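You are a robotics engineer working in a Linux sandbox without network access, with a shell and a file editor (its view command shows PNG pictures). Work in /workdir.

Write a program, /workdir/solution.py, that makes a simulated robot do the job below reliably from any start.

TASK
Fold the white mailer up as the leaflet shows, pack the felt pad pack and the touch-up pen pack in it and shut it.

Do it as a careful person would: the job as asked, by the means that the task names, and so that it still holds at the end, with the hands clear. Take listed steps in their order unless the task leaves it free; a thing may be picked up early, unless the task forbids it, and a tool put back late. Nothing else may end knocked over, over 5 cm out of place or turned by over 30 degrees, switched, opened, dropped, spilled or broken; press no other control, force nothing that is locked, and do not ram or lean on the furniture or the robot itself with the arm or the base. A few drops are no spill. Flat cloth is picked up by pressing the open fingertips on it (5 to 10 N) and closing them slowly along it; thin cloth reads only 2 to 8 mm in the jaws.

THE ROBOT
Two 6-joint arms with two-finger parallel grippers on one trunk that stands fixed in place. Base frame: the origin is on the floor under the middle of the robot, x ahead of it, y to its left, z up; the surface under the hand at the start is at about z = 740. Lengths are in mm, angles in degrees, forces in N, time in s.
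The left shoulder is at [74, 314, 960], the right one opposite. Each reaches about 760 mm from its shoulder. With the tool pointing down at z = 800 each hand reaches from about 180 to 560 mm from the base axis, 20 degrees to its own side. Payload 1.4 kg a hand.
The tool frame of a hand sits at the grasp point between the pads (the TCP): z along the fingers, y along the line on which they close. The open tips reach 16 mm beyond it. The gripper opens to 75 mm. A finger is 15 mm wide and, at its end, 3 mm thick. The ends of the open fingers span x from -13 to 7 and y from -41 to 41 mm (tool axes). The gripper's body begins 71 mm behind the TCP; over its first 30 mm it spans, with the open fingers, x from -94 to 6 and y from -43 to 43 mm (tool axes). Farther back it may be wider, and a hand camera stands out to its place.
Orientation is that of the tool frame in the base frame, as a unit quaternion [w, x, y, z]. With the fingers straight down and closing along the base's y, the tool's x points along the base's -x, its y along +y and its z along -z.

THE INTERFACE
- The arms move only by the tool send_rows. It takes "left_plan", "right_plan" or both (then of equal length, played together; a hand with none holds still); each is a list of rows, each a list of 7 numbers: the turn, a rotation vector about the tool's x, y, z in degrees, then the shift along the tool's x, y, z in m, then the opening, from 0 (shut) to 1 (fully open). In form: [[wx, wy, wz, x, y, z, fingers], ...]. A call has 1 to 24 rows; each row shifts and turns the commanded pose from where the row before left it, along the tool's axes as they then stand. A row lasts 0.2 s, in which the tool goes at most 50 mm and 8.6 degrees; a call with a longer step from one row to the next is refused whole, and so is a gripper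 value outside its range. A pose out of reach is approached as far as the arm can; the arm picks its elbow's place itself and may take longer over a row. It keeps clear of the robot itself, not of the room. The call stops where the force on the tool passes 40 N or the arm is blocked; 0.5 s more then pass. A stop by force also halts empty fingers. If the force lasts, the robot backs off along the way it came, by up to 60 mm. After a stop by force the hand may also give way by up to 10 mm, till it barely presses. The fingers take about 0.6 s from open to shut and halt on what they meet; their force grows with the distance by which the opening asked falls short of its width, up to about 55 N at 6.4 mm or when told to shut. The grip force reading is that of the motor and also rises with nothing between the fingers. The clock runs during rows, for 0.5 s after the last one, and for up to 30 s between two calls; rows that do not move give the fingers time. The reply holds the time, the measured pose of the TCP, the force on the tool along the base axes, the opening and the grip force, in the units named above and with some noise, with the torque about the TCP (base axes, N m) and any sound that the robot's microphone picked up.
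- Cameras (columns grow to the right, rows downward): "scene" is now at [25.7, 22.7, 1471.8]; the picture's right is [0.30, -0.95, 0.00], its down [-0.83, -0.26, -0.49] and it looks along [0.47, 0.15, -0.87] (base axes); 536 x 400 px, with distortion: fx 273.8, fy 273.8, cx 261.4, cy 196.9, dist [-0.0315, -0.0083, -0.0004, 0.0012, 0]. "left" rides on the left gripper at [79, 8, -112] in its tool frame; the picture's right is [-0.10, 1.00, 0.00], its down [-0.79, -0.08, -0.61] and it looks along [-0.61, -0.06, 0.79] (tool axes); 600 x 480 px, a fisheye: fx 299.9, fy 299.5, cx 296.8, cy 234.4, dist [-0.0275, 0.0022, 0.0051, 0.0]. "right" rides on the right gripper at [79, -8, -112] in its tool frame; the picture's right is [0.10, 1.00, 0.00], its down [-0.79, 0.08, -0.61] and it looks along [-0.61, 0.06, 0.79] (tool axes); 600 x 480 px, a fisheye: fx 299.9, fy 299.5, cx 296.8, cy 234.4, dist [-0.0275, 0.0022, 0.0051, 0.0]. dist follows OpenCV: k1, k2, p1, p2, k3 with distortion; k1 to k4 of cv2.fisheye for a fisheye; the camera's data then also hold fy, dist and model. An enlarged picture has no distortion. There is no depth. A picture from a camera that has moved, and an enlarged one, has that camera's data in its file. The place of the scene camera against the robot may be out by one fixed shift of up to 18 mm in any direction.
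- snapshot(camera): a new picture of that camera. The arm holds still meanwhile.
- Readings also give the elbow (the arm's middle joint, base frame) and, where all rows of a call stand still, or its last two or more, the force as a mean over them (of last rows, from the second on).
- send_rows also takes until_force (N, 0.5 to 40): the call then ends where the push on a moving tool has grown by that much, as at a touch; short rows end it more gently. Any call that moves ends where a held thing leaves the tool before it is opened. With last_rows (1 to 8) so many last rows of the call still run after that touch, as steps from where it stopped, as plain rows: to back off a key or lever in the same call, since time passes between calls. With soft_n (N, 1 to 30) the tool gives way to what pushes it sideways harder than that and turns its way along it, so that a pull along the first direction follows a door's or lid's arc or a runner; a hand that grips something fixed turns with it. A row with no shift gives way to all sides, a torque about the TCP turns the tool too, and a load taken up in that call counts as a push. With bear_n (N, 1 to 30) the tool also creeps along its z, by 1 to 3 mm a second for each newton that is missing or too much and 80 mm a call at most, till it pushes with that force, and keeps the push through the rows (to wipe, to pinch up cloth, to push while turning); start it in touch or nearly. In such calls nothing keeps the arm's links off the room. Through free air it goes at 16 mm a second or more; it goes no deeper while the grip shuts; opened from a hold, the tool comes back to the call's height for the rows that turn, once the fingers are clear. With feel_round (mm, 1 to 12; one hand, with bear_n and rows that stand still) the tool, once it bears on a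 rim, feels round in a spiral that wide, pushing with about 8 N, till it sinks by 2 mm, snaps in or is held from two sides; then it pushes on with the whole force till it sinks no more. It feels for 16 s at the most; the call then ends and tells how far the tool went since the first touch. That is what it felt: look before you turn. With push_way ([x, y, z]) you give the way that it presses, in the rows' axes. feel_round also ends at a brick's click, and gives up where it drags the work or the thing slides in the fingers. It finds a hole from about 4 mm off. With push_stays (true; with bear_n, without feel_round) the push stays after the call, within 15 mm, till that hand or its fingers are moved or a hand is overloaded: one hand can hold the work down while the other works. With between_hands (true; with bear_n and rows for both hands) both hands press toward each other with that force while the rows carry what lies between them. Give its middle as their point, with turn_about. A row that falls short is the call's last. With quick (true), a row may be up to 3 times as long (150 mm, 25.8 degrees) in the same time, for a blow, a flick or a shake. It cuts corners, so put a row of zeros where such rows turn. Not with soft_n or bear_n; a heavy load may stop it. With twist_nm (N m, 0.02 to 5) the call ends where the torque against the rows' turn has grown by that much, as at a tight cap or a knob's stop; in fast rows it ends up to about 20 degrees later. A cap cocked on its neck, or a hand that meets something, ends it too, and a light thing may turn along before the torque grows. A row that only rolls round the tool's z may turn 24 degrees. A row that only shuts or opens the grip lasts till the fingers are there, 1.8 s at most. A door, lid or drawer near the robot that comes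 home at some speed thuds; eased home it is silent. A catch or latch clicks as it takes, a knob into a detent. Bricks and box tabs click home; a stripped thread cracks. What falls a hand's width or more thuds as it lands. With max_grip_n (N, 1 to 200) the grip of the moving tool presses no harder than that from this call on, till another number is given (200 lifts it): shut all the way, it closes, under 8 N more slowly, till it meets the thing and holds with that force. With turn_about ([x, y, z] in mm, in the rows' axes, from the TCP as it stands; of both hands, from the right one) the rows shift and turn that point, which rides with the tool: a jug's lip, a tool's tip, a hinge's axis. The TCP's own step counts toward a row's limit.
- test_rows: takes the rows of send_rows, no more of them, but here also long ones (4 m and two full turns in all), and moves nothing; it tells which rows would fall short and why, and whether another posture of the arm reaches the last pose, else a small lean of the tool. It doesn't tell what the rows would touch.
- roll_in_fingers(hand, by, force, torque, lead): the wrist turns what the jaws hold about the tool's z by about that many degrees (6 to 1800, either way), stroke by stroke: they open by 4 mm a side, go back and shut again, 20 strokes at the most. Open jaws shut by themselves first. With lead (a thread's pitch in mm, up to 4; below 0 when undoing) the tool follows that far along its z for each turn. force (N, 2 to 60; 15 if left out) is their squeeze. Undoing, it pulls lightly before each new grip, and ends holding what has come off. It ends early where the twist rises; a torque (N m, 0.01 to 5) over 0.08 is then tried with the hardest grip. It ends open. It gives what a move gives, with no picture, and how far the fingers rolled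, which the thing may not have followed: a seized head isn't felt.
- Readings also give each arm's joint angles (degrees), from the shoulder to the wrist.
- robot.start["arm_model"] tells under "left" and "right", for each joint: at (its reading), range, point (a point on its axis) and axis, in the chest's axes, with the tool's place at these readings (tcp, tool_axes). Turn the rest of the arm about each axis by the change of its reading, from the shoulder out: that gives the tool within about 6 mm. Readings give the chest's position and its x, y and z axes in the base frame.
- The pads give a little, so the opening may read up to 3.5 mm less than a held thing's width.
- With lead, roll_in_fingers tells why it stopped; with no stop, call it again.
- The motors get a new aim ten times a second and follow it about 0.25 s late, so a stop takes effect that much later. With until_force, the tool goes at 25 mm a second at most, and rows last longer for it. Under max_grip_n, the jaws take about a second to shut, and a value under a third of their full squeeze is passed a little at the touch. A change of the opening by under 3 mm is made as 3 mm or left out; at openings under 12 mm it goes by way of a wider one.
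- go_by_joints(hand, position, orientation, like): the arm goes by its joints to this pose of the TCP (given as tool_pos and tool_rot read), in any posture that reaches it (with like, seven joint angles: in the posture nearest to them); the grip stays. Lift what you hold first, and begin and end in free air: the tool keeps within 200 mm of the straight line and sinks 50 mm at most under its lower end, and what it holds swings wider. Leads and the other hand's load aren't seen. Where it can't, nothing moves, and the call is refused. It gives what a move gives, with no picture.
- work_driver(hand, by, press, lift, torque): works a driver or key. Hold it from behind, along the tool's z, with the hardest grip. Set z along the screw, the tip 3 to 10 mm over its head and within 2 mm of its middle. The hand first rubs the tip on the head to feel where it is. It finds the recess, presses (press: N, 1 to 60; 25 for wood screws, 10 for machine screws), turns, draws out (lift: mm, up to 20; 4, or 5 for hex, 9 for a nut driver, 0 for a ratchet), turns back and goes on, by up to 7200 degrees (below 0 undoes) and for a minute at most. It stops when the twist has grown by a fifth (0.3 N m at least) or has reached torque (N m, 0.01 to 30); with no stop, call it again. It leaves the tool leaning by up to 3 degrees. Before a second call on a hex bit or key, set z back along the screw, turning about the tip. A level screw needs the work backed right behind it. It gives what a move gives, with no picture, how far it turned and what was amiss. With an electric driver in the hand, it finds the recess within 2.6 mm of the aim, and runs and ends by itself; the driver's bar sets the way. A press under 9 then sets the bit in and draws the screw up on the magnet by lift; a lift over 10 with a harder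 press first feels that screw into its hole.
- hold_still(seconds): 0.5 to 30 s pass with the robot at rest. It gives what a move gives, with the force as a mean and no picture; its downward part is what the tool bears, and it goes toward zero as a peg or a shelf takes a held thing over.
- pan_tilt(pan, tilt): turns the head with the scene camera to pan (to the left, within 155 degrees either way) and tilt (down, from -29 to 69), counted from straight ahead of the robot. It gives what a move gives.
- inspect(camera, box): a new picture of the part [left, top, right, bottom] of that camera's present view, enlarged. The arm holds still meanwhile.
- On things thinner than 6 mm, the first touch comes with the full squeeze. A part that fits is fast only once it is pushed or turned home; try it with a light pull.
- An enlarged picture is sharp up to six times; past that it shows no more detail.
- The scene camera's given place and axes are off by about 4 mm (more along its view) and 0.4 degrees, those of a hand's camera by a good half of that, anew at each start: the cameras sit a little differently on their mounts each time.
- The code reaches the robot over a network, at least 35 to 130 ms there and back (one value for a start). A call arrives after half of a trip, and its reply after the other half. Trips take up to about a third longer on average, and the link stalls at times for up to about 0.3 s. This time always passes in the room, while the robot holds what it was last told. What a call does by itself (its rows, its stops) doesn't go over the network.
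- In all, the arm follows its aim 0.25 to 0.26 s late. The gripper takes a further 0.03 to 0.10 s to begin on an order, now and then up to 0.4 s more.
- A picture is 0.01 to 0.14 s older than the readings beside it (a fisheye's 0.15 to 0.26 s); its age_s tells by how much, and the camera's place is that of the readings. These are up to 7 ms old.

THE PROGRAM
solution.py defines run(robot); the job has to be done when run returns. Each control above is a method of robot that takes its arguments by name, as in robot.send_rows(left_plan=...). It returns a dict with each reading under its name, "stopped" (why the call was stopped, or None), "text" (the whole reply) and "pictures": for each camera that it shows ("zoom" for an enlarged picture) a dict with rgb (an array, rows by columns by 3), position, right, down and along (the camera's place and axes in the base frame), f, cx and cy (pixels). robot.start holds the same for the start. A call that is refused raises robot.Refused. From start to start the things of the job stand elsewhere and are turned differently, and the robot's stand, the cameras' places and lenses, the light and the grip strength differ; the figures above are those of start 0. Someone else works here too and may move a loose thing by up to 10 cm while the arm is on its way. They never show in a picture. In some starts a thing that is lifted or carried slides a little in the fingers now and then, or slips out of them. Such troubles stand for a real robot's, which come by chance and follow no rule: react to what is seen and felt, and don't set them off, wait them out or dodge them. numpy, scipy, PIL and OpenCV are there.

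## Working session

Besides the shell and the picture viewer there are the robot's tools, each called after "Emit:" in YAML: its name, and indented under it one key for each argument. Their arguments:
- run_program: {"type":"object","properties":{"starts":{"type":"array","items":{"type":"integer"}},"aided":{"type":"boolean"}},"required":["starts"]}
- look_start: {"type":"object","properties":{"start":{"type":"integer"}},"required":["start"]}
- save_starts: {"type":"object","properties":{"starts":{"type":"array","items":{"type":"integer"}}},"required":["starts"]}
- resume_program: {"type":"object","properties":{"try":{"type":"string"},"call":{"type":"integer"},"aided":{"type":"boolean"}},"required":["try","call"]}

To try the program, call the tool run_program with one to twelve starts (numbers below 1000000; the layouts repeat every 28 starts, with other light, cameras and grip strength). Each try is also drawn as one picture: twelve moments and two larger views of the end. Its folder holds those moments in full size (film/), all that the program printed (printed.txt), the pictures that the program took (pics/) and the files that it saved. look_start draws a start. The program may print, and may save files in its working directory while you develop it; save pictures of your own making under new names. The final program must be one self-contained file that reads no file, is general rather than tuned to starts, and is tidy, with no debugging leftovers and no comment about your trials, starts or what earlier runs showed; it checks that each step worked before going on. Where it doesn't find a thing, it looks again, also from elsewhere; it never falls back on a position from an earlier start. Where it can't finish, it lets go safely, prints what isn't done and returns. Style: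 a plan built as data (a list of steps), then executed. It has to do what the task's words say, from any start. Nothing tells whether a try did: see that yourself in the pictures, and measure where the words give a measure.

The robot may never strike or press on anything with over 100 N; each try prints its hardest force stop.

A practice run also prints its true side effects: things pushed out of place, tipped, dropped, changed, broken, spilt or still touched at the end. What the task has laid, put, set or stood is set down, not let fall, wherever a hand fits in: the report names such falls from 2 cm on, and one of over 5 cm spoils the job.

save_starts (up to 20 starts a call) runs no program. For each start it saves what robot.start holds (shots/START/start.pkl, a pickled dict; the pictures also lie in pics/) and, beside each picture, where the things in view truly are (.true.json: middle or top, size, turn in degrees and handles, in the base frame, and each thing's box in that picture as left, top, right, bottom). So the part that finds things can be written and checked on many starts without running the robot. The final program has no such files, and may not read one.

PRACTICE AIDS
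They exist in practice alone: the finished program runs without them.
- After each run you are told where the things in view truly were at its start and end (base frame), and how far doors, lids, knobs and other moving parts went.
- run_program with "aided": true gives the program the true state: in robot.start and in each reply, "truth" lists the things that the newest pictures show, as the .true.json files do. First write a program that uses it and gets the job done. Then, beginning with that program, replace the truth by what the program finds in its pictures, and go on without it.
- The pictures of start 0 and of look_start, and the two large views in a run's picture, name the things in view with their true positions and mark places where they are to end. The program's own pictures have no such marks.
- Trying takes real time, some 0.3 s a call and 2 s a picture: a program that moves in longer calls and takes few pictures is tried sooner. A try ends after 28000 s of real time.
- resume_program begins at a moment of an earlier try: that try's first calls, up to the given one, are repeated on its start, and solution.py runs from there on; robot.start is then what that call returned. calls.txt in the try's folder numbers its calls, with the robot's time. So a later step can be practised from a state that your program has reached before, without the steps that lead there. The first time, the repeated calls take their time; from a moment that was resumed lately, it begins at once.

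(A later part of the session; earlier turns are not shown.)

```bash
cd /workdir/dev; cat geo.py arm.py ops.py
```

```text
import itertools
import re
import numpy as np
import cv2
from scipy.ndimage import map_coordinates
from scipy.optimize import least_squares
from scipy.spatial.transform import Rotation

HANDS = ('left', 'right')
DOWN = np.diag([-1., 1., -1.])


# ---------------------------------------------------------------- geometry
def rot(axis, deg):
    axis = np.asarray(axis, float)
    return turn(axis / np.linalg.norm(axis) * deg)


def turn(vec):
    """Rotation matrix of a rotation vector in degrees."""
    return cv2.Rodrigues(np.radians(np.asarray(vec, float)))[0]


def turn_of(R):
    return np.degrees(Rotation.from_matrix(R).as_rotvec())


def pose(p=(0, 0, 0), R=None):
    T = np.eye(4)
    T[:3, 3] = p
    if R is not None:
        T[:3, :3] = R
    return T


def inv(T):
    return pose(-T[:3, :3].T @ T[:3, 3], T[:3, :3].T)


def at(T, P):
    return np.asarray(P, float) @ T[:3, :3].T + T[:3, 3]


def hinge(point, axis, deg):
    R = rot(axis, deg)
    return pose(point - R @ point, R)


def unit(v):
    v = np.asarray(v, float)
    return v / (np.linalg.norm(v, axis=-1, keepdims=True) + 1e-12)


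def wrap(deg):
    return (deg + 180) % 360 - 180


def gap(A, B):
    """Shift (mm) and turn (degrees), in base axes, that lead from pose A to pose B."""
    return B[:3, 3] - A[:3, 3], turn_of(B[:3, :3] @ A[:3, :3].T)


def blend(A, B, t):
    d, w = gap(A, B)
    return pose(A[:3, 3] + d * t, turn(w * t) @ A[:3, :3])


def nudge(T, v):
    """Pose T shifted by v[:3] and turned about its own origin by v[3:], in base axes."""
    return pose(T[:3, 3] + v[:3], turn(v[3:]) @ T[:3, :3])


def tool(azimuth, dip, roll=0):
    """Fingers pointing along an azimuth, dipped below level; at roll 0 the camera is underneath."""
    return rot([0, 0, 1], azimuth) @ rot([0, 1, 0], dip - 90) @ DOWN @ rot([0, 0, 1], roll)


# ---------------------------------------------------------------- the mailer
# Its frame lies in the middle of the floor panel: x toward the lid, y to the left, z up.
CARD = 3.0


def mailer_panels():
    """name: (parent, point on the crease, crease axis, outline of the flat panel)"""
    def both(half):
        return half + [(x, -y) for x, y in half[::-1]]
    ear = [(54.5, 89.5), (54.5, 133), (58, 136.6), (91.5, 136.6), (106, 111.5), (107.2, 89.5)]
    wing = [(112, 81), (113.3, 90), (116.5, 98), (122.8, 107), (135, 118), (153.5, 130.3), (184.5, 130.3),
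            (202, 81)]
    inner = [(48.7, 158), (46, 212.9), (9.5, 212.9), (8, 215.7)]
    panels = {
        'floor': (None, (0, 0), (0, 1), both([(-51.5, 93), (51.5, 93)])),
        'front': ('floor', (-51.5, 0), (0, 1), both([(-98.4, 0), (-99.9, 5.5), (-103.9, 9.5), (-109.4, 11),
                                                     (-109.4, 90.1), (-51.5, 90.1)])[:-1]),
        'back': ('floor', (51.5, 0), (0, -1), both([(51.5, 90.1), (109.5, 90.1)])),
        'lid': ('back', (109.5, 0), (0, -1), both([(109.5, 82.4), (208.4, 82.4)])),
        'tuck': ('lid', (208.4, 0), (0, -1), both([(208.4, 77.1), (238, 77.1), (246, 75.5), (253.5, 71),
                                                   (258.2, 63.5), (259.8, 55)])),
    }
    for side, s in (('left ', 1), ('right ', -1)):
        for name, parent, y, outline in (
                ('front ear', 'front', 89.5, [(-x, y) for x, y in ear]),
                ('back ear', 'back', 89.5, ear),
                ('wing', 'lid', 81, wing),
                ('outer', 'floor', 93, [(-53, 93), (-53, 151), (53, 151), (53, 93)]),
                ('top', side + 'outer', 151, [(-49, 151), (-48.7, 158), (48.7, 158), (49, 151)]),
                ('inner', side + 'top', 158, inner + [(-x, y) for x, y in inner[::-1]])):
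            panels[side + name] = (parent, (0, s * y), (s, 0), [(u, s * v) for u, v in outline])
    out = {}
    for name, (parent, point, axis, outline) in panels.items():
        outline = np.array(outline, float)
        if cv2.contourArea(outline.astype('f4'), True) < 0:
            outline = outline[::-1]
        out[name] = (parent, np.array([*point, 0.]), np.array([*axis, 0.]), outline)
    return out


PANELS = mailer_panels()
CREASES = [name for name in PANELS if name != 'floor']


def panel_poses(T, folds):
    """Pose of each panel's flat coordinates, for the floor's pose T and the folds in degrees."""
    poses = {'floor': T}
    for name in CREASES:
        parent, point, axis, _ = PANELS[name]
        poses[name] = poses[parent] @ hinge(point, axis, folds.get(name, 0))
    return poses


def edge_samples(step=4.0):
    """Points along the cut edges: (panel, place in the flat blank, outward normal)."""
    samples = []
    loops = [(name, p[3]) for name, p in PANELS.items()]
    loops += [('floor', np.array([(-10.8, y - 2.2), (-10.8, y + 2.2), (10.8, y + 2.2), (10.8, y - 2.2)]))
              for y in (-86.2, 86.2)]
    for k, (name, loop) in enumerate(loops):
        for a, b in zip(loop, np.roll(loop, -1, 0)):
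            length = np.linalg.norm(b - a)
            if length < 4:
                continue
            normal = np.array([b[1] - a[1], a[0] - b[0]]) / length
            n = max(1, round(length / step))
            for t in (np.arange(n) + .5) / n:
                p = a + (b - a) * t
                joined = k < len(PANELS) and any(
                    cv2.pointPolygonTest(other[3].astype('f4'), tuple(p + normal * .7), False) >= 0
                    for other in PANELS.values())
                if not joined:
                    samples.append((list(PANELS).index(name), (*p, 0), (*normal, 0)))
    return [np.array(column) for column in zip(*samples)]


EDGE_PANEL, EDGE_POINT, EDGE_NORMAL = edge_samples()


# ---------------------------------------------------------------- cameras
def camera_pose(pic):
    return pose(pic['position'], Rotation.from_matrix(np.c_[pic['right'], pic['down'], pic['along']]).as_matrix())


def project(pic, C, P):
    """Pixels of base points P in a picture whose camera stands at pose C."""
    x, y, z = np.moveaxis(at(inv(C), P), -1, 0)
    if pic.get('model') == 'fisheye':
        r = np.hypot(x, y) + 1e-9
        t = np.arctan2(r, z)
        k = pic['dist']
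        g = t * (1 + k[0] * t ** 2 + k[1] * t ** 4 + k[2] * t ** 6 + k[3] * t ** 8) / r
        x, y = x * g, y * g
    else:
        z = np.maximum(z, 1)
        x, y = x / z, y / z
        if 'dist' in pic:
            k1, k2, p1, p2, k3 = pic['dist']
            r2 = np.minimum(x * x + y * y, 2.5)
            g = 1 + k1 * r2 + k2 * r2 ** 2 + k3 * r2 ** 3
            x, y = x * g + 2 * p1 * x * y + p2 * (r2 + 2 * x * x), y * g + p1 * (r2 + 2 * y * y) + 2 * p2 * x * y
    return np.stack([x * pic['f'] + pic['cx'], y * pic.get('fy', pic['f']) + pic['cy']], -1)


def rays(pic, C, uv):
    """Unit directions, in base axes, of the pixels uv."""
    uv = np.asarray(uv, float).reshape(-1, 1, 2)
    K = np.array([[pic['f'], 0, pic['cx']], [0, pic.get('fy', pic['f']), pic['cy']], [0, 0, 1]])
    undo = cv2.fisheye.undistortPoints if pic.get('model') == 'fisheye' else cv2.undistortPoints
    xy = undo(uv, K, np.array(pic.get('dist', [0.] * 5), float))[:, 0]
    return unit(np.c_[xy, np.ones(len(xy))]) @ C[:3, :3].T


def on_level(pic, C, uv, z):
    d = rays(pic, C, uv)
    return C[:3, 3] + d * ((z - C[2, 3]) / d[:, 2:])


def sample(image, uv):
    return map_coordinates(image, [uv[..., 1], uv[..., 0]], order=1, mode='nearest')


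# ---------------------------------------------------------------- the arms
JOINTS = [0, 1, 3, 4, 5, 6]
TIP = 16.0
OPENING = 75.0


class Trouble(Exception):
    """A step did not work."""


class Arm:
    """One arm: its joints, what was last commanded, and how its true pose differs from its readings."""
    # Joint offsets, sag per N m, and the shift of the arm's foot: expected values and spreads.
    USUAL = np.array([0, 0, 0, 0, 0, 0, .08, .5, 1, 0, 0, 0])
    SPREAD = np.array([1.5, 2.5, 3, 4, 3, 3, .1, .3, .7, 9, 9, 7])
    STIFFNESS = np.array([4, 6, 3.7, .3, .28, .15])  # N m per degree

    def __init__(self, name, start):
        model = start['arm_model'][name]
        self.name, self.side = name, 1 if name == 'left' else -1
        self.chest = pose(start['chest position'])
        self.zero, self.range, self.points, self.axes = (
            np.array(model[key], float)[JOINTS] for key in ('at', 'range', 'point', 'axis'))
        self.axes = unit(self.axes)
        self.home = pose(model['tcp'], Rotation.from_matrix(np.array(model['tool_axes']).T).as_matrix())
        self.errors = self.USUAL.copy()
        self.sightings = []
        self.read(start)
        self.local_q, self.local = self.q, np.zeros(6)
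        self.mount = inv(self.reading) @ camera_pose(start['pictures'][name])
        self.grip = self.width
        self.let_be()

    def let_be(self):
        self.command, self.command_q, self.goal_q, self.push = self.reading, self.q, self.q, np.zeros(3)

    def read(self, reply):
        w, *xyz = reply[self.name + '_tool_rot']
        self.reading = pose(reply[self.name + '_tool_pos'], Rotation.from_quat([*xyz, w]).as_matrix())
        self.q = np.array(reply[self.name + '_joint angles'], float)[JOINTS]
        self.width = reply[self.name + '_gripper_width']
        self.force = np.array(reply[self.name + '_force'])

    def chain(self, q):
        """Tool pose, and each joint's axis and point, at the joint angles q."""
        T, axes, points = self.chest, [], []
        for angle, point, axis in zip(q - self.zero, self.points, self.axes):
            axes.append(T[:3, :3] @ axis)
            points.append(at(T, point))
            T = T @ hinge(point, axis, angle)
        return T @ self.home, np.array(axes), np.array(points)

    def true_chain(self, q, errors=None):
        near = np.exp(-np.sum(((q - self.local_q) / [25, 25, 40, 40, 40, 70]) ** 2)) if errors is None else 0
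        errors = self.errors if errors is None else errors
        T, axes, points = self.chain(q)
        centres = np.r_[(points[1:4] + points[2:5]) / 2, points[5:], [at(T, [-44, 0, -85])]]
        weights = np.array([11.8, 8.8, 4.4, 3.9, 6.9])
        q = q + errors[:6]
        for j in (1, 2, 3):
            lever = weights[j - 1:] @ (centres[j - 1:] - points[j]) / 1000
            q[j] += errors[5 + j] * (lever[0] * axes[j, 1] - lever[1] * axes[j, 0])
        T, axes, points = self.chain(q)
        return nudge(pose(errors[9:]) @ T, self.local * near), axes, points + errors[9:]

    def truly(self, q, reading, errors=None):
        return self.true_chain(q, errors)[0] @ inv(self.chain(q)[0]) @ reading

    @property
    def now(self):
        return self.truly(self.q, self.reading)

    @property
    def goal(self):
        return self.true_chain(self.goal_q)[0]

    def give(self, q, push):
        """How far the soft joints must be commanded beyond q for the fingertips to exert this force."""
        T, axes, points = self.chain(q)
        return np.cross(axes, at(T, [0, 0, TIP]) - points) @ push / 1000 / self.STIFFNESS

    def solve(self, T, q, chain=None):
        """Joint readings near q that put the tool truly at T, and how far (mm) they miss it."""
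        q = q.copy()
        for _ in range(25):
            here, axes, points = (chain or self.true_chain)(q)
            d, w = gap(here, T)
            miss = np.r_[d, w * 2]
            if np.linalg.norm(miss) < .03:
                break
            J = np.r_[np.radians(np.cross(axes, here[:3, 3] - points)).T, axes.T * 2]
            step = np.linalg.solve(J.T @ J + .02 * np.eye(6), J.T @ miss)
            q = np.clip(q + step * min(1, 20 / np.abs(step).max()), self.range[:, 0] + 1, self.range[:, 1] - 1)
        return q, np.linalg.norm(miss)

    def learn(self, camera, weight=1.0):
        """Take in where the hand's camera truly stood at the present readings."""
        self.sightings.append((self.q, self.reading, camera @ inv(self.mount), weight))

        def misfit(x):
            rows = [(x - self.USUAL) / self.SPREAD]
            for q, reading, seen, w in self.sightings:
                d, t = gap(self.truly(q, reading, x), seen)
                rows.append(np.r_[d / .9, t / .3] * w)
            return np.concatenate(rows)
        self.errors = least_squares(misfit, self.errors, x_scale=self.SPREAD, loss='soft_l1', f_scale=2,
                                    max_nfev=6).x
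        self.local_q = self.q
        self.local = .8 * np.concatenate(gap(self.truly(self.q, self.reading, self.errors), self.sightings[-1][2]))


class Rig:
    """Both arms, moved along waypoints given as true poses."""

    def __init__(self, robot):
        self.robot = robot
        self.arms = {name: Arm(name, robot.start) for name in HANDS}
        self.left, self.right = self.arms['left'], self.arms['right']
        self.reply, self.heard = robot.start, set()

    def call(self, control, **arguments):
        self.reply = getattr(self.robot, control)(**arguments)
        self.heard.update(re.findall(r'\w+', self.reply.get('heard', '')))
        if 'left_tool_pos' in self.reply:
            for arm in self.arms.values():
                arm.read(self.reply)
        return self.reply

    def note(self, *_):
        pass

    def move(self, paths, speed=20.0, spin=6.0, rest=0, **options):
        """paths: for each moving arm a list of waypoints. A waypoint is a pose, an opening in mm, a force in N
        (as a list) that the fingertips are to exert, a tuple of these, or None."""
        track = {arm: [(arm.goal, arm.grip, arm.push)] for arm in paths}
        for k in range(max(map(len, paths.values()))):
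            ends, n = {}, 1
            for arm, path in paths.items():
                T, grip, push = before = track[arm][-1]
                item = path[k] if k < len(path) else None
                for part in item if isinstance(item, tuple) else (item,):
                    if isinstance(part, np.ndarray):
                        T = part
                    elif isinstance(part, list):
                        push = np.array(part, float)
                    elif isinstance(part, (int, float)):
                        grip = part
                ends[arm] = T, grip, push
                d, w = gap(before[0], T)
                n = max(n, np.linalg.norm(d) / speed, np.linalg.norm(w) / spin, abs(grip - before[1]) / 25,
                        np.linalg.norm(push - before[2]) / 5)
            n = int(np.ceil(n - 1e-3))
            self.note(paths, k, n)
            for arm in paths:
                (A, a, f), (B, b, g) = track[arm][-1], ends[arm]
                track[arm] += [(blend(A, B, t), a + (b - a) * t, f + (g - f) * t) for t in np.arange(1, n + 1) / n]
        plans = {}
        for arm, steps in track.items():
            q, plans[arm] = arm.goal_q, []
            for T, grip, push in steps[1:] + steps[-1:] * rest:
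                q, miss = arm.solve(T, q)
                if miss > 4:
                    raise Trouble(f'the {arm.name} arm does not reach {T[:3, 3].round()} (joints {q.round()})')
                plans[arm].append((q, grip, push))
< truncated lines 364-453 >
...'tilt', a))
        self.go(L, *[edge(a, 160.5, 8.5) for a in (0, 2, 5, 10, 16, 22, 27)], speed=7)
        self.log('V')
        self.go(L, *[edge(a, 160.5, 6) for a in (20, 12)], edge(9, 172, 0, tilt=5), speed=7)
        self.log('off')

        def ramp(a, radius, opening=56, **expect):
            lean = rot(Y, -30) @ tool(-90, 62)
            return self.way(L, at(hinge(np.array([51.5, 0, 0]), Y, a), [51.5 - radius, 55, -1.5]), lean, (6, -opening / 2, TIP), grip=opening, **expect)
        self.go(L, ramp(7, 176), ramp(2, 170), ramp(2.2, 154, tilt=6), speed=6)
        self.log('in')
        self.go(L, *[ramp(a, *along(a, [5, 30, 58], [151, 148, 139], [56, 44, 16]), tilt=a + (60 - a) / 10) for a in (*range(5, 54, 8), 58)], speed=8, rest=2)
        self.log('V', True)

    def pinch_way(self, arm, a, tilt=0., push=(0, 0, 0), **expect):
        """The front wall in the jaws, at a degrees to the table, with the floor tilted about the back crease."""
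        crease = at(hinge(np.array([51.5, 0, 0]), Y, tilt), [-51.5, 55, 0])
        return self.way(arm, crease + rot(Y, a) @ [-36, 0, 0], rot(Y, a - 90) @ tool(-90, 62), (6, 0, TIP), push, 0, tilt=tilt, front=a - tilt, **expect)

    def front_way(self, arm, a, r=46, force=0., lean=None, opening=40, **expect):
        lean = np.interp(a, [60, 105], [25, 5]) if lean is None else lean
        return self.way(arm, swung('front', a, [-51.5 - r, 55, -1.5]), rot(Y, -lean) @ tool(-90, 62),
                        (6, -opening / 2, TIP), rot(Y, a) @ [0, 0, force], opening, **expect)

    def fold_front(self, L):
        R = self.other(L)
        self.go(L, self.pinch_way(L, 59, 59), speed=4, rest=4)
        self.log('pinch')
        self.unpress(R, (0, 20, 30))
        self.go(R, self.way(R, [70, 110, 110], tool(-85, 48)))
        self.go(L, *[self.pinch_way(L, 60, tilt, (0, 0, -2), back=25) for tilt in range(50, -1, -10)], speed=9, rest=1)
        self.log('down', True)
        self.go(L, *[self.pinch_way(L, a, 0, (0, 0, -3)) for a in (70, 80, 90, 100, 106)], speed=6, rest=1)
        self.log('up')
        self.look()
        self.press(R, 22, 52, tool(-88, 46), 24)
        self.go(L, self.front_way(L, 104, 40, 2, lean=-10, opening=20), self.front_way(L, 106, 46, 3), speed=5)
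        self.log('open')
        self.go(L, *[self.front_way(L, a, force=3.5, front=a) for a in range(112, 137, 8)], speed=5, rest=2)
        self.log('front')
        self.go(L, self.front_way(L, 144, force=5), self.front_way(L, 152, force=7), speed=5, rest=3)
        self.log('front', True)
        self.rig.call('hold_still', seconds=30)
        self.log('front')
        self.go(L, *[self.front_way(L, a, front=max(a, 85)) for a in range(140, 59, -10)], self.front_way(L, 60, 85), speed=8)
        self.look()

    def back_way(self, a, y, force=0., r=122, **expect):
        az, dip, below = along(a, [10, 90, 165], [-65, -84, -75], [24, 24, 35], [9 + (122 - y) * .8, 8, 8])
        return self.way(self.left, swung('back', a, [51.5 + r, y, -below]), tool(az, dip, -90), END, rot(Y, -a) @ [0, 0, force], 0, **expect)

    def fold_back(self):
        L, R = self.left, self.right
        self.go(R, self.way(R, [-80, 100, 95], tool(-80, 50)), self.way(R, [-5, 70, 80], tool(-82, 48), grip=0))
        self.press(R, -5, 48, tool(-82, 48), 18)
        self.unpress(L, (0, 20, 60))
        low = tool(-65, 26, -90)
        self.go(L, self.way(L, [40, 170, 110], tool(-75, 45, -30)), self.way(L, [130, 170, 70], low, grip=0), self.way(L, [160, 150, 14], low), self.way(L, [168, 98, 12], low))
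        self.log('under')
        self.go(L, *[self.back_way(a, 98, force=1, back=a) for a in range(25, 86, 10)], speed=12, rest=1)
        self.log('back', True)
        self.go(L, *[self.back_way(a, 98, back=max(a, 38)) for a in range(70, 29, -10)], self.back_way(30, 68), speed=14)
        self.unpress(R, (0, 0, 25))
        self.press(R, -5, 142, tool(-80, 38, -55), 22)
        self.log('again')
        self.go(L, *[self.back_way(a, 68, force=1, back=min(a, 151)) for a in range(40, 91, 10)], speed=12)
        self.log('back', True)
        self.go(L, *[self.back_way(a, 68, 1.5, np.interp(a, [100, 140], [122, 48]), back=min(a, 151)) for a in (*range(100, 151, 10), 158)], speed=10, rest=2)
        self.log('back', True)
        self.go(L, self.back_way(158, 68, 6, 48), rest=2)
        self.log('back')
        self.rig.call('hold_still', seconds=30)
        self.log('back')
        self.go(L, *[self.back_way(a, 68, 0, np.interp(a, [100, 140], [100, 55]), back=max(a, 82)) for a in range(140, 69, -10)], self.back_way(64, 170, r=100), speed=12, rest=2)
        self.look()

    def ear_way(self, arm, end, a, r=37., z=16., force=0., **expect):
        """end: -1 for the front ear, 1 for the back ear"""
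        point = np.array([end * 51.5, 89.5, z]) + rot(Z, end * a) @ [end * 7, r, 0]
        R = tool(np.interp(a, [0, 160], [-66, -70]), 35, 36) if end > 0 else tool(np.interp(a, [0, 160], [-65, -95]), 48)
        ear = {'my_back_ear' if end > 0 else 'my_front_ear': expect.pop('ear', max(a, 0))}
        return self.way(arm, point, R, END, rot(Z, end * a) @ [-end * force, 0, 0], 0, **ear, **expect)

    def fold_ears(self, arm):
        holder = self.other(arm)
        self.unpress(arm)
        self.press(holder, -10, 140, tool(-68, 50), 14)
        for end in (1, -1):
            self.go(arm, self.way(arm, [end * 85, 185, 75], tool(-75, 45, 20), grip=0), self.ear_way(arm, end, -35, 70, ear=-12), self.ear_way(arm, end, -35, ear=-12))
            self.go(arm, *[self.ear_way(arm, end, a, force=1.5, ear=max(a - 12, 0)) for a in range(-20, 181, 20)], speed=8, rest=3)
            self.log('ear', True)
            self.go(arm, *[self.ear_way(arm, end, a, ear=max(a - 12, 85)) for a in range(160, 59, -20)], self.ear_way(arm, end, 60, 70, 60, ear=85), speed=10, rest=1)
            self.log('off')
        self.look()

    def square_walls(self):
        L = self.left

        def front(a, z=44, **expect):
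            return self.way(L, swung('front', a, [-51.5 - z, 60, -4.5]), rot(Y, -25) @ tool(-90, 62), (6, 0, TIP), grip=0, **expect)
        self.go(L, self.way(L, [-85, 110, 85], rot(Y, -25) @ tool(-90, 62)), front(62))
        self.go(L, front(80), front(97, front=92), speed=5, rest=2)
        self.log('front')
        self.go(L, front(80, front=86), front(66), speed=4, rest=1)
        self.log('off')
        self.go(L, self.way(L, [-60, 160, 100], tool(-80, 50)), self.way(L, [40, 175, 110], tool(-80, 35, -60)), self.back_way(64, 175, r=100), self.back_way(64, 68, r=100))
        self.go(L, self.back_way(80, 68, r=100), self.back_way(100, 68, r=100, back=92, lid=8), speed=7, rest=2)
        self.log('back')
        self.go(L, self.back_way(80, 68, r=100, back=86, lid=0), self.back_way(66, 68, r=100), speed=6)
        self.go(L, self.back_way(64, 175, r=100))
        self.look()

    def flap_way(self, arm, y, z, lean, opening=0, finger=0, force=(0, 0), x=-8, **expect):
        """finger: 1 for the outer fingertip, -1 for the inner one, 0 for the middle between them"""
        return self.way(arm, [x, y, z], rot(X, -lean) @ tool(0, 64), (6, finger * opening / 2, TIP), (0, *force), opening, **expect)

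    def lift_flap(self, arm):
        holder = self.other(arm)
        self.rise(holder)
        self.rise(arm)
        self.go(arm, self.flap_way(arm, 200, 120, 20), self.flap_way(arm, 228, 50, 4, OPENING, 1, x=-25))
        self.go(holder, self.way(holder, [-15, 50, 100], tool(-66, 54)))
        self.press(holder, -5, 18, tool(-62, 53), 24)

        def edge(y, z, force=(0, 0), **expect):
            return self.flap_way(arm, y, z, 4, OPENING, 1, force, -25, **expect)
        self.go(arm, edge(222, 10), rest=1)
        self.go(arm, edge(218, -1.4), edge(218, -1.4, (0, -3)), speed=4, rest=1)
        self.go(arm, edge(213, -1.4, (-7, -3)), speed=2, rest=2)
        self.log('touch')

        def raised(a, share=1.):
            point, force = rot(X, a) @ [0, 61, -1.4], rot(X, .8 * a) @ [0, -share * np.interp(a, [0, 20, 45], [7, 6, 4]), 0]
            return edge(152 + point[1], point[2], force[1:], my_top=a)
        self.go(arm, *[raised(a) for a in (3, 8, 14, 20, 28, 36, 44)], speed=5, rest=1)
        self.log('lift')
        self.go(arm, *[raised(a) for a in (52, 60, 68)], speed=5, rest=1)
        self.log('lift')
        self.go(arm, raised(58, .5), raised(48, 0), edge(225, 50, my_top=20), speed=6, rest=1)
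        self.look()

    def roll_flap(self, arm):
        def peg(a, r, lean, force=0., **expect):
            _, y, z = swung('left outer', a, [0, 93 + r, 0])
            return self.flap_way(arm, y, z, lean, force=(rot(X, a) @ [0, 0, force])[1:], **expect)
        self.go(arm, self.flap_way(arm, 245, 45, 30), self.flap_way(arm, 228, 9, 58), self.flap_way(arm, 180, 7, 58, my_top=45), speed=12)
        self.log('under')
        self.go(arm, *[peg(a, 80, np.interp(a, [10, 100], [58, 45]), 1.5, my_outer=a - 8) for a in range(15, 96, 10)], speed=8, rest=1)
        self.log('up', True)
        self.go(arm, self.flap_way(arm, 72, 78, 28, force=(-2, -1), my_outer=90, my_top=50), self.flap_way(arm, 72, 78, 26, 46, -1, (-2, -1)), speed=5, rest=1)
        self.log('open')
        self.go(arm, self.flap_way(arm, 60, 70, 20, 52, -1, (-1.5, -2), my_top=75), self.flap_way(arm, 53, 59, 14, 52, -1, (0, -3), my_top=90), speed=5, rest=1)
        self.log('over', True)
        self.go(arm, self.flap_way(arm, 53, 46, 10, 48, -1, (0, -3), my_inner=22), self.flap_way(arm, 58, 32, 6, 39, -1, (0, -2), my_inner=45),
                self.flap_way(arm, 68, 22, 3, 27, -1, (0, -1), my_inner=65), speed=4, rest=1)
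        self.log('down', True)
        self.go(arm, self.flap_way(arm, 86, 22, 0, 0, my_inner=90), rest=2, max_grip_n=25)
        self.log('pinch')
        self.go(arm, self.flap_way(arm, 89, 24, 0, 0, force=(0, 5)), rest=4)
        self.log('pull')
        self.rig.heard.clear()
        for force in (16, 24, 30):
            self.go(arm, self.flap_way(arm, 88, 22, 0, 0, force=(0, -force)), rest=3)
            self.log('push')
            if 'click' in self.rig.heard:
                break
        self.go(arm, [0, 0, 0])
        self.go(arm, self.flap_way(arm, 89, 20, 0, 30), self.flap_way(arm, 89, 85, 0, 30), speed=10, rest=1)
        self.look()

    def frame(self, panel, **folds):
        return panel_poses(np.eye(4), {**self.folds, **{k.replace('_', ' '): v for k, v in folds.items()}})[panel]

    def hold_wall(self, arm):
        def wall(y, z, opening, force=0.):
            return self.way(arm, [-51.5, y, z], tool(-90, 46), (6, 0, TIP), (0, 0, -force), opening)
        self.rise(arm)
        self.go(arm, wall(90, 95, 24), wall(55, 36, 24), speed=14)
        self.go(arm, wall(55, 36, 0), wall(55, 36, 0, 5), rest=3, max_grip_n=30)
        self.log('hold')

    def let_go(self, arm):
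        self.go(arm, [0, 0, 0], 24., arm.goal @ pose([0, 0, -70]), speed=14)

    def fold_tuck(self, arm):
        self.hold_wall(self.other(arm))
        self.rise(arm)
        tilt = self.folds['back'] + self.folds['lid'] - 90

        def tuck(a, opening=0, s=24, y=35):
            F = self.frame('tuck', tuck=a)
            R = rot(Y, -tilt - a) @ tool(-90, 45)
            return self.way(arm, at(F, [208.4 + s, y, 0]), R, (6, 0, TIP), grip=opening, tuck=a)
        self.go(arm, self.way(arm, [0, 170, 170], tool(-80, 40)), tuck(0, 40, 40, 110), tuck(0, 40), speed=14)
        self.go(arm, tuck(0), rest=3, max_grip_n=40)
        self.log('pinch')
        self.go(arm, *[tuck(a) for a in range(13, 79, 13)], speed=7, rest=3)
        self.log('turned', True)
        self.go(arm, tuck(58), tuck(44), tuck(38, 30), tuck(38, 30, 50, 110), speed=9)
        self.look()

    def fold_wing(self, arm):
        if arm is self.right:
            self.let_go(arm)
            self.hold_wall(self.left)

        def wing(a, d=36, force=0., wing=None):
            F = self.frame('left wing', left_wing=a)
            R = tool(*along(a, [0, 170], [-76, -45], [28, 24], [0, 40]))
            return self.way(arm, at(F, [109.5 + 41, 81 + d, -7]), R, END, F[:3, 2] * force, 0, my_wing=max(a - 8, 0) if wing is None else wing)
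        self.go(arm, self.way(arm, [15, 175, 135], tool(-76, 38), grip=0), wing(-18, 75), wing(-18))
        self.go(arm, *[wing(a, force=1.5) for a in range(10, 171, 20)], speed=8, rest=2)
        self.log('wing', True)
        self.go(arm, *[wing(a, wing=max(a - 8, 86)) for a in range(150, 69, -20)], wing(60, 80, wing=86), speed=10)
        self.look()

    def shut_lid(self, arm):
        def wedge(lid, a, s, gap=0., force=3., **expect):
            """The front fingertip on the tuck, s from its crease, and the rear one on the lid."""
            front, F = at(self.frame('tuck', lid=lid, tuck=a), [208.4 + s, 30, -1.5]), self.frame('lid', lid=lid)
            opening = (at(inv(F), front)[2] + 1.5) / -F[0, 2] + gap
            R = tool(-90, np.interp(a, [20, 80], [48, 60]))
            return self.way(arm, front, R, (6, -opening / 2, TIP), (0, 0, -force * (a > 45)), opening, **{'lid': lid, 'tuck': a, **expect})
        rest = self.folds['tuck']
        self.go(arm, self.way(arm, [-10, 140, 175], tool(-80, 42)), self.way(arm, [45, 115, 200], tool(-90, 45), grip=36), wedge(0, rest - 16, 42, 22, tuck=rest), rest=1)
        self.go(arm, *[wedge(lid, a, 38, gap, 2.5) for lid, a, gap in ((2, rest + 5, 14), (5, 65, 10), (7, 85, 6))], speed=5, rest=1)
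        self.log('tuck', True)
        self.go(arm, wedge(8, 102, 35, 2, 3), wedge(10, 116, 33, 0, 3), speed=5, rest=1)
        self.log('wedge', True)
        self.let_go(self.other(arm))
        self.go(arm, *[wedge(a, 116, np.interp(a, [16, 70], [33, 16])) for a in range(16, 57, 8)], speed=6, rest=1)
        self.log('half', True)
        self.go(arm, wedge(64, 116, 18), wedge(72, 112, 14), speed=5, rest=1)
        self.log('in', True)

        def top(lid, force=0.):
            return self.way(arm, at(self.frame('lid', lid=lid), [109.5 + 72, 30, -1.5]), tool(-90, 60), (6, 26, TIP), (0, 0, -force), 52, lid=lid, tuck=200 - lid * 1.22)
        self.go(arm, top(73), top(82, 1), top(90, 3), speed=4, rest=2)
        self.log('down')
        for force in (8, 16):
            self.go(arm, top(90, force), rest=2)
            self.log('press')
        self.unpress(arm)
        self.rise(self.other(arm), 120)
        self.look()


def lowest(R, opening):
    """The corner of the fingertips that is lowest in this orientation."""
    corners = np.array([[x, y, TIP] for x in (-6, 6) for y in (-opening / 2, opening / 2)])
    height = corners @ R[2]
    return corners[height < height.min() + .01].mean(0)


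PLAN = [('crack_back', 'right'), ('fold_front', 'right'), ('fold_back',), ('fold_ears', 'right'), ('fold_ears', 'left'),
        ('square_walls',), ('lift_flap', 'left'), ('roll_flap', 'left'), ('lift_flap', 'right'), ('roll_flap', 'right'),
        ('fold_tuck', 'left'), ('fold_wing', 'left'), ('fold_wing', 'right'), ('shut_lid', 'right')]
```

```bash
cd /workdir/dev; sed -n 150,190p arm.py; sed -n 1,100p ops.py
```

```text
                ends[arm] = T, grip, push
                d, w = gap(before[0], T)
                n = max(n, np.linalg.norm(d) / speed, np.linalg.norm(w) / spin, abs(grip - before[1]) / 25,
                        np.linalg.norm(push - before[2]) / 5)
            n = int(np.ceil(n - 1e-3))
            self.note(paths, k, n)
            for arm in paths:
                (A, a, f), (B, b, g) = track[arm][-1], ends[arm]
                track[arm] += [(blend(A, B, t), a + (b - a) * t, f + (g - f) * t) for t in np.arange(1, n + 1) / n]
        plans = {}
        for arm, steps in track.items():
            q, plans[arm] = arm.goal_q, []
            for T, grip, push in steps[1:] + steps[-1:] * rest:
                q, miss = arm.solve(T, q)
                if miss > 4:
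                    raise Trouble(f'the {arm.name} arm does not reach {T[:3, 3].round()} (joints {q.round()})')
                plans[arm].append((q, grip, push))
        return self.play(plans, **options)

    def play(self, plans, **options):
        """Send lists of (joint readings, opening, force), one row each. Tells why it stopped, if it did."""
        for first in range(0, max(map(len, plans.values())), 24):
            rows = {}
            for arm, plan in plans.items():
                rows[arm.name + '_plan'] = []
                for arm.goal_q, arm.grip, arm.push in plan[first:first + 24]:
                    arm.command_q = arm.goal_q + arm.give(arm.goal_q, arm.push)
                    T = arm.chain(arm.command_q)[0]
                    step, arm.command = inv(arm.command) @ T, T
                    row = [*turn_of(step[:3, :3]), *step[:3, 3] / 1000, np.clip(arm.grip / OPENING, 0, 1)]
                    rows[arm.name + '_plan'].append([float(v) for v in row])
            reply = self.call('send_rows', **rows, **options)
            stopped = reply['stopped'] or next((reply[key] for key in reply if 'out of reach' in key), None)
            if stopped:
                print('stopped:', stopped)
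                for arm in plans:
                    arm.let_be()
                return stopped
        return None


# ---------------------------------------------------------------- the work
X, Y, Z = np.eye(3)
MIRROR = np.diag([1., -1, 1, 1])
END = (0, 0, TIP)


def swung(panel, deg, point):
    """Where a point of the flat blank gets to when this panel's crease is folded."""
    return at(hinge(*PANELS[panel][1:3], deg), point)


def along(t, keys, *values):
    return [np.interp(t, keys, v) for v in values]


class Job:
    """Poses and forces are written for the left hand, in the mailer's frame; the right hand mirrors them."""

    def __init__(self, robot):
        self.rig = Rig(robot)
        self.left, self.right = self.rig.left, self.rig.right
        self.box, self.folds = None, dict.fromkeys(CREASES, 0.)

    def other(self, arm):
        return self.left if arm is self.right else self.right

    def way(self, arm, point, R, spot=END, push=(0, 0, 0), grip=None, **expect):
        """The waypoint at which this spot of the hand lies at this point."""
        M = MIRROR if arm.side < 0 else np.eye(4)
        T = self.box @ M @ pose(point - R @ spot, R) @ M
        return T, grip, list((self.box @ M)[:3, :3] @ push), {k.replace('_', ' ').replace('my', arm.name): v for k, v in expect.items()}

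    def go(self, arm, *waypoints, **options):
        stopped = self.rig.move({arm: list(waypoints)}, **options)
        if stopped:
            raise Trouble(stopped)

    def press(self, arm, x, y, R, force, z=0.):
        """Hold the card down with the shut fingers."""
        spot = lowest(R, 0)
        self.go(arm, self.way(arm, [x, y, z + 35], R, spot, grip=0))
        self.go(arm, self.way(arm, [x, y, z + 1.5], R, spot), self.way(arm, [x, y, z + 1.5], R, spot, (0, 0, -force)), speed=8, rest=1)

    def unpress(self, arm, by=(0, 0, 40)):
        self.go(arm, [0, 0, 0], pose(self.box[:3, :3] @ (np.array(by) * [1, arm.side, 1])) @ arm.goal, speed=12)

    def rise(self, arm, height=90):
        self.unpress(arm, (0, 0, max(0., height - at(inv(self.box) @ arm.goal, END)[2])))

    def stand_by(self, arm, **options):
        self.go(arm, self.way(arm, [-60, 230, 130], tool(-60, 55)), **{'speed': 35, 'spin': 8, **options})

    def crack_back(self, L):
        R = self.other(L)
        lean = rot(Y, -4) @ tool(-90, 62)
        spot = lowest(lean, OPENING)
        self.go(L, self.way(L, [-120, 45, 70], lean, spot, grip=OPENING), self.way(L, [-119, 45, 9], lean, spot), rest=2)
        self.sight(L)
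        self.press(R, 95, -10, tool(-88, 46), 24)
        self.go(L, self.way(L, [-113, 45, -1.4], lean, spot), [0, 0, -7], speed=4, rest=1)
        self.go(L, self.way(L, [-109, 45, -1.4], lean, spot, (12, 0, -7)), speed=1, rest=1)

        def edge(a, radius, force, lean=lean, **expect):
            tilt = hinge(np.array([51.5, 0, 0]), Y, a)
            return self.way(L, at(tilt, [51.5 - radius, 45, -1.4]), lean, lowest(lean, OPENING), tilt[:3, :3] @ [force, 0, min(1, a / 10)],
                            tilt=expect.get('tilt', a))
        self.go(L, *[edge(a, 160.5, 8.5) for a in (0, 2, 5, 10, 16, 22, 27)], speed=7)
        self.log('V')
        self.go(L, *[edge(a, 160.5, 6) for a in (20, 12)], edge(9, 172, 0, tilt=5), speed=7)
        self.log('off')

        def ramp(a, radius, opening=56, **expect):
            lean = rot(Y, -30) @ tool(-90, 62)
            return self.way(L, at(hinge(np.array([51.5, 0, 0]), Y, a), [51.5 - radius, 55, -1.5]), lean, (6, -opening / 2, TIP), grip=opening, **expect)
        self.go(L, ramp(7, 176), ramp(2, 170), ramp(2.2, 154, tilt=6), speed=6)
        self.log('in')
        self.go(L, *[ramp(a, *along(a, [5, 30, 58], [151, 148, 139], [56, 44, 16]), tilt=a + (60 - a) / 10) for a in (*range(5, 54, 8), 58)], speed=8, rest=2)
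        self.log('V', True)

    def pinch_way(self, arm, a, tilt=0., push=(0, 0, 0), **expect):
        """The front wall in the jaws, at a degrees to the table, with the floor tilted about the back crease."""
        crease = at(hinge(np.array([51.5, 0, 0]), Y, tilt), [-51.5, 55, 0])
        return self.way(arm, crease + rot(Y, a) @ [-36, 0, 0], rot(Y, a - 90) @ tool(-90, 62), (6, 0, TIP), push, 0, tilt=tilt, front=a - tilt, **expect)

    def front_way(self, arm, a, r=46, force=0., lean=None, opening=40, **expect):
        lean = np.interp(a, [60, 105], [25, 5]) if lean is None else lean
        return self.way(arm, swung('front', a, [-51.5 - r, 55, -1.5]), rot(Y, -lean) @ tool(-90, 62),
                        (6, -opening / 2, TIP), rot(Y, a) @ [0, 0, force], opening, **expect)

    def fold_front(self, L):
        R = self.other(L)
        self.go(L, self.pinch_way(L, 59, 59), speed=4, rest=4)
        self.log('pinch')
        self.unpress(R, (0, 20, 30))
        self.go(R, self.way(R, [70, 110, 110], tool(-85, 48)))
        self.go(L, *[self.pinch_way(L, 60, tilt, (0, 0, -2), back=25) for tilt in range(50, -1, -10)], speed=9, rest=1)
        self.log('down', True)
        self.go(L, *[self.pinch_way(L, a, 0, (0, 0, -3)) for a in (70, 80, 90, 100, 106)], speed=6, rest=1)
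```

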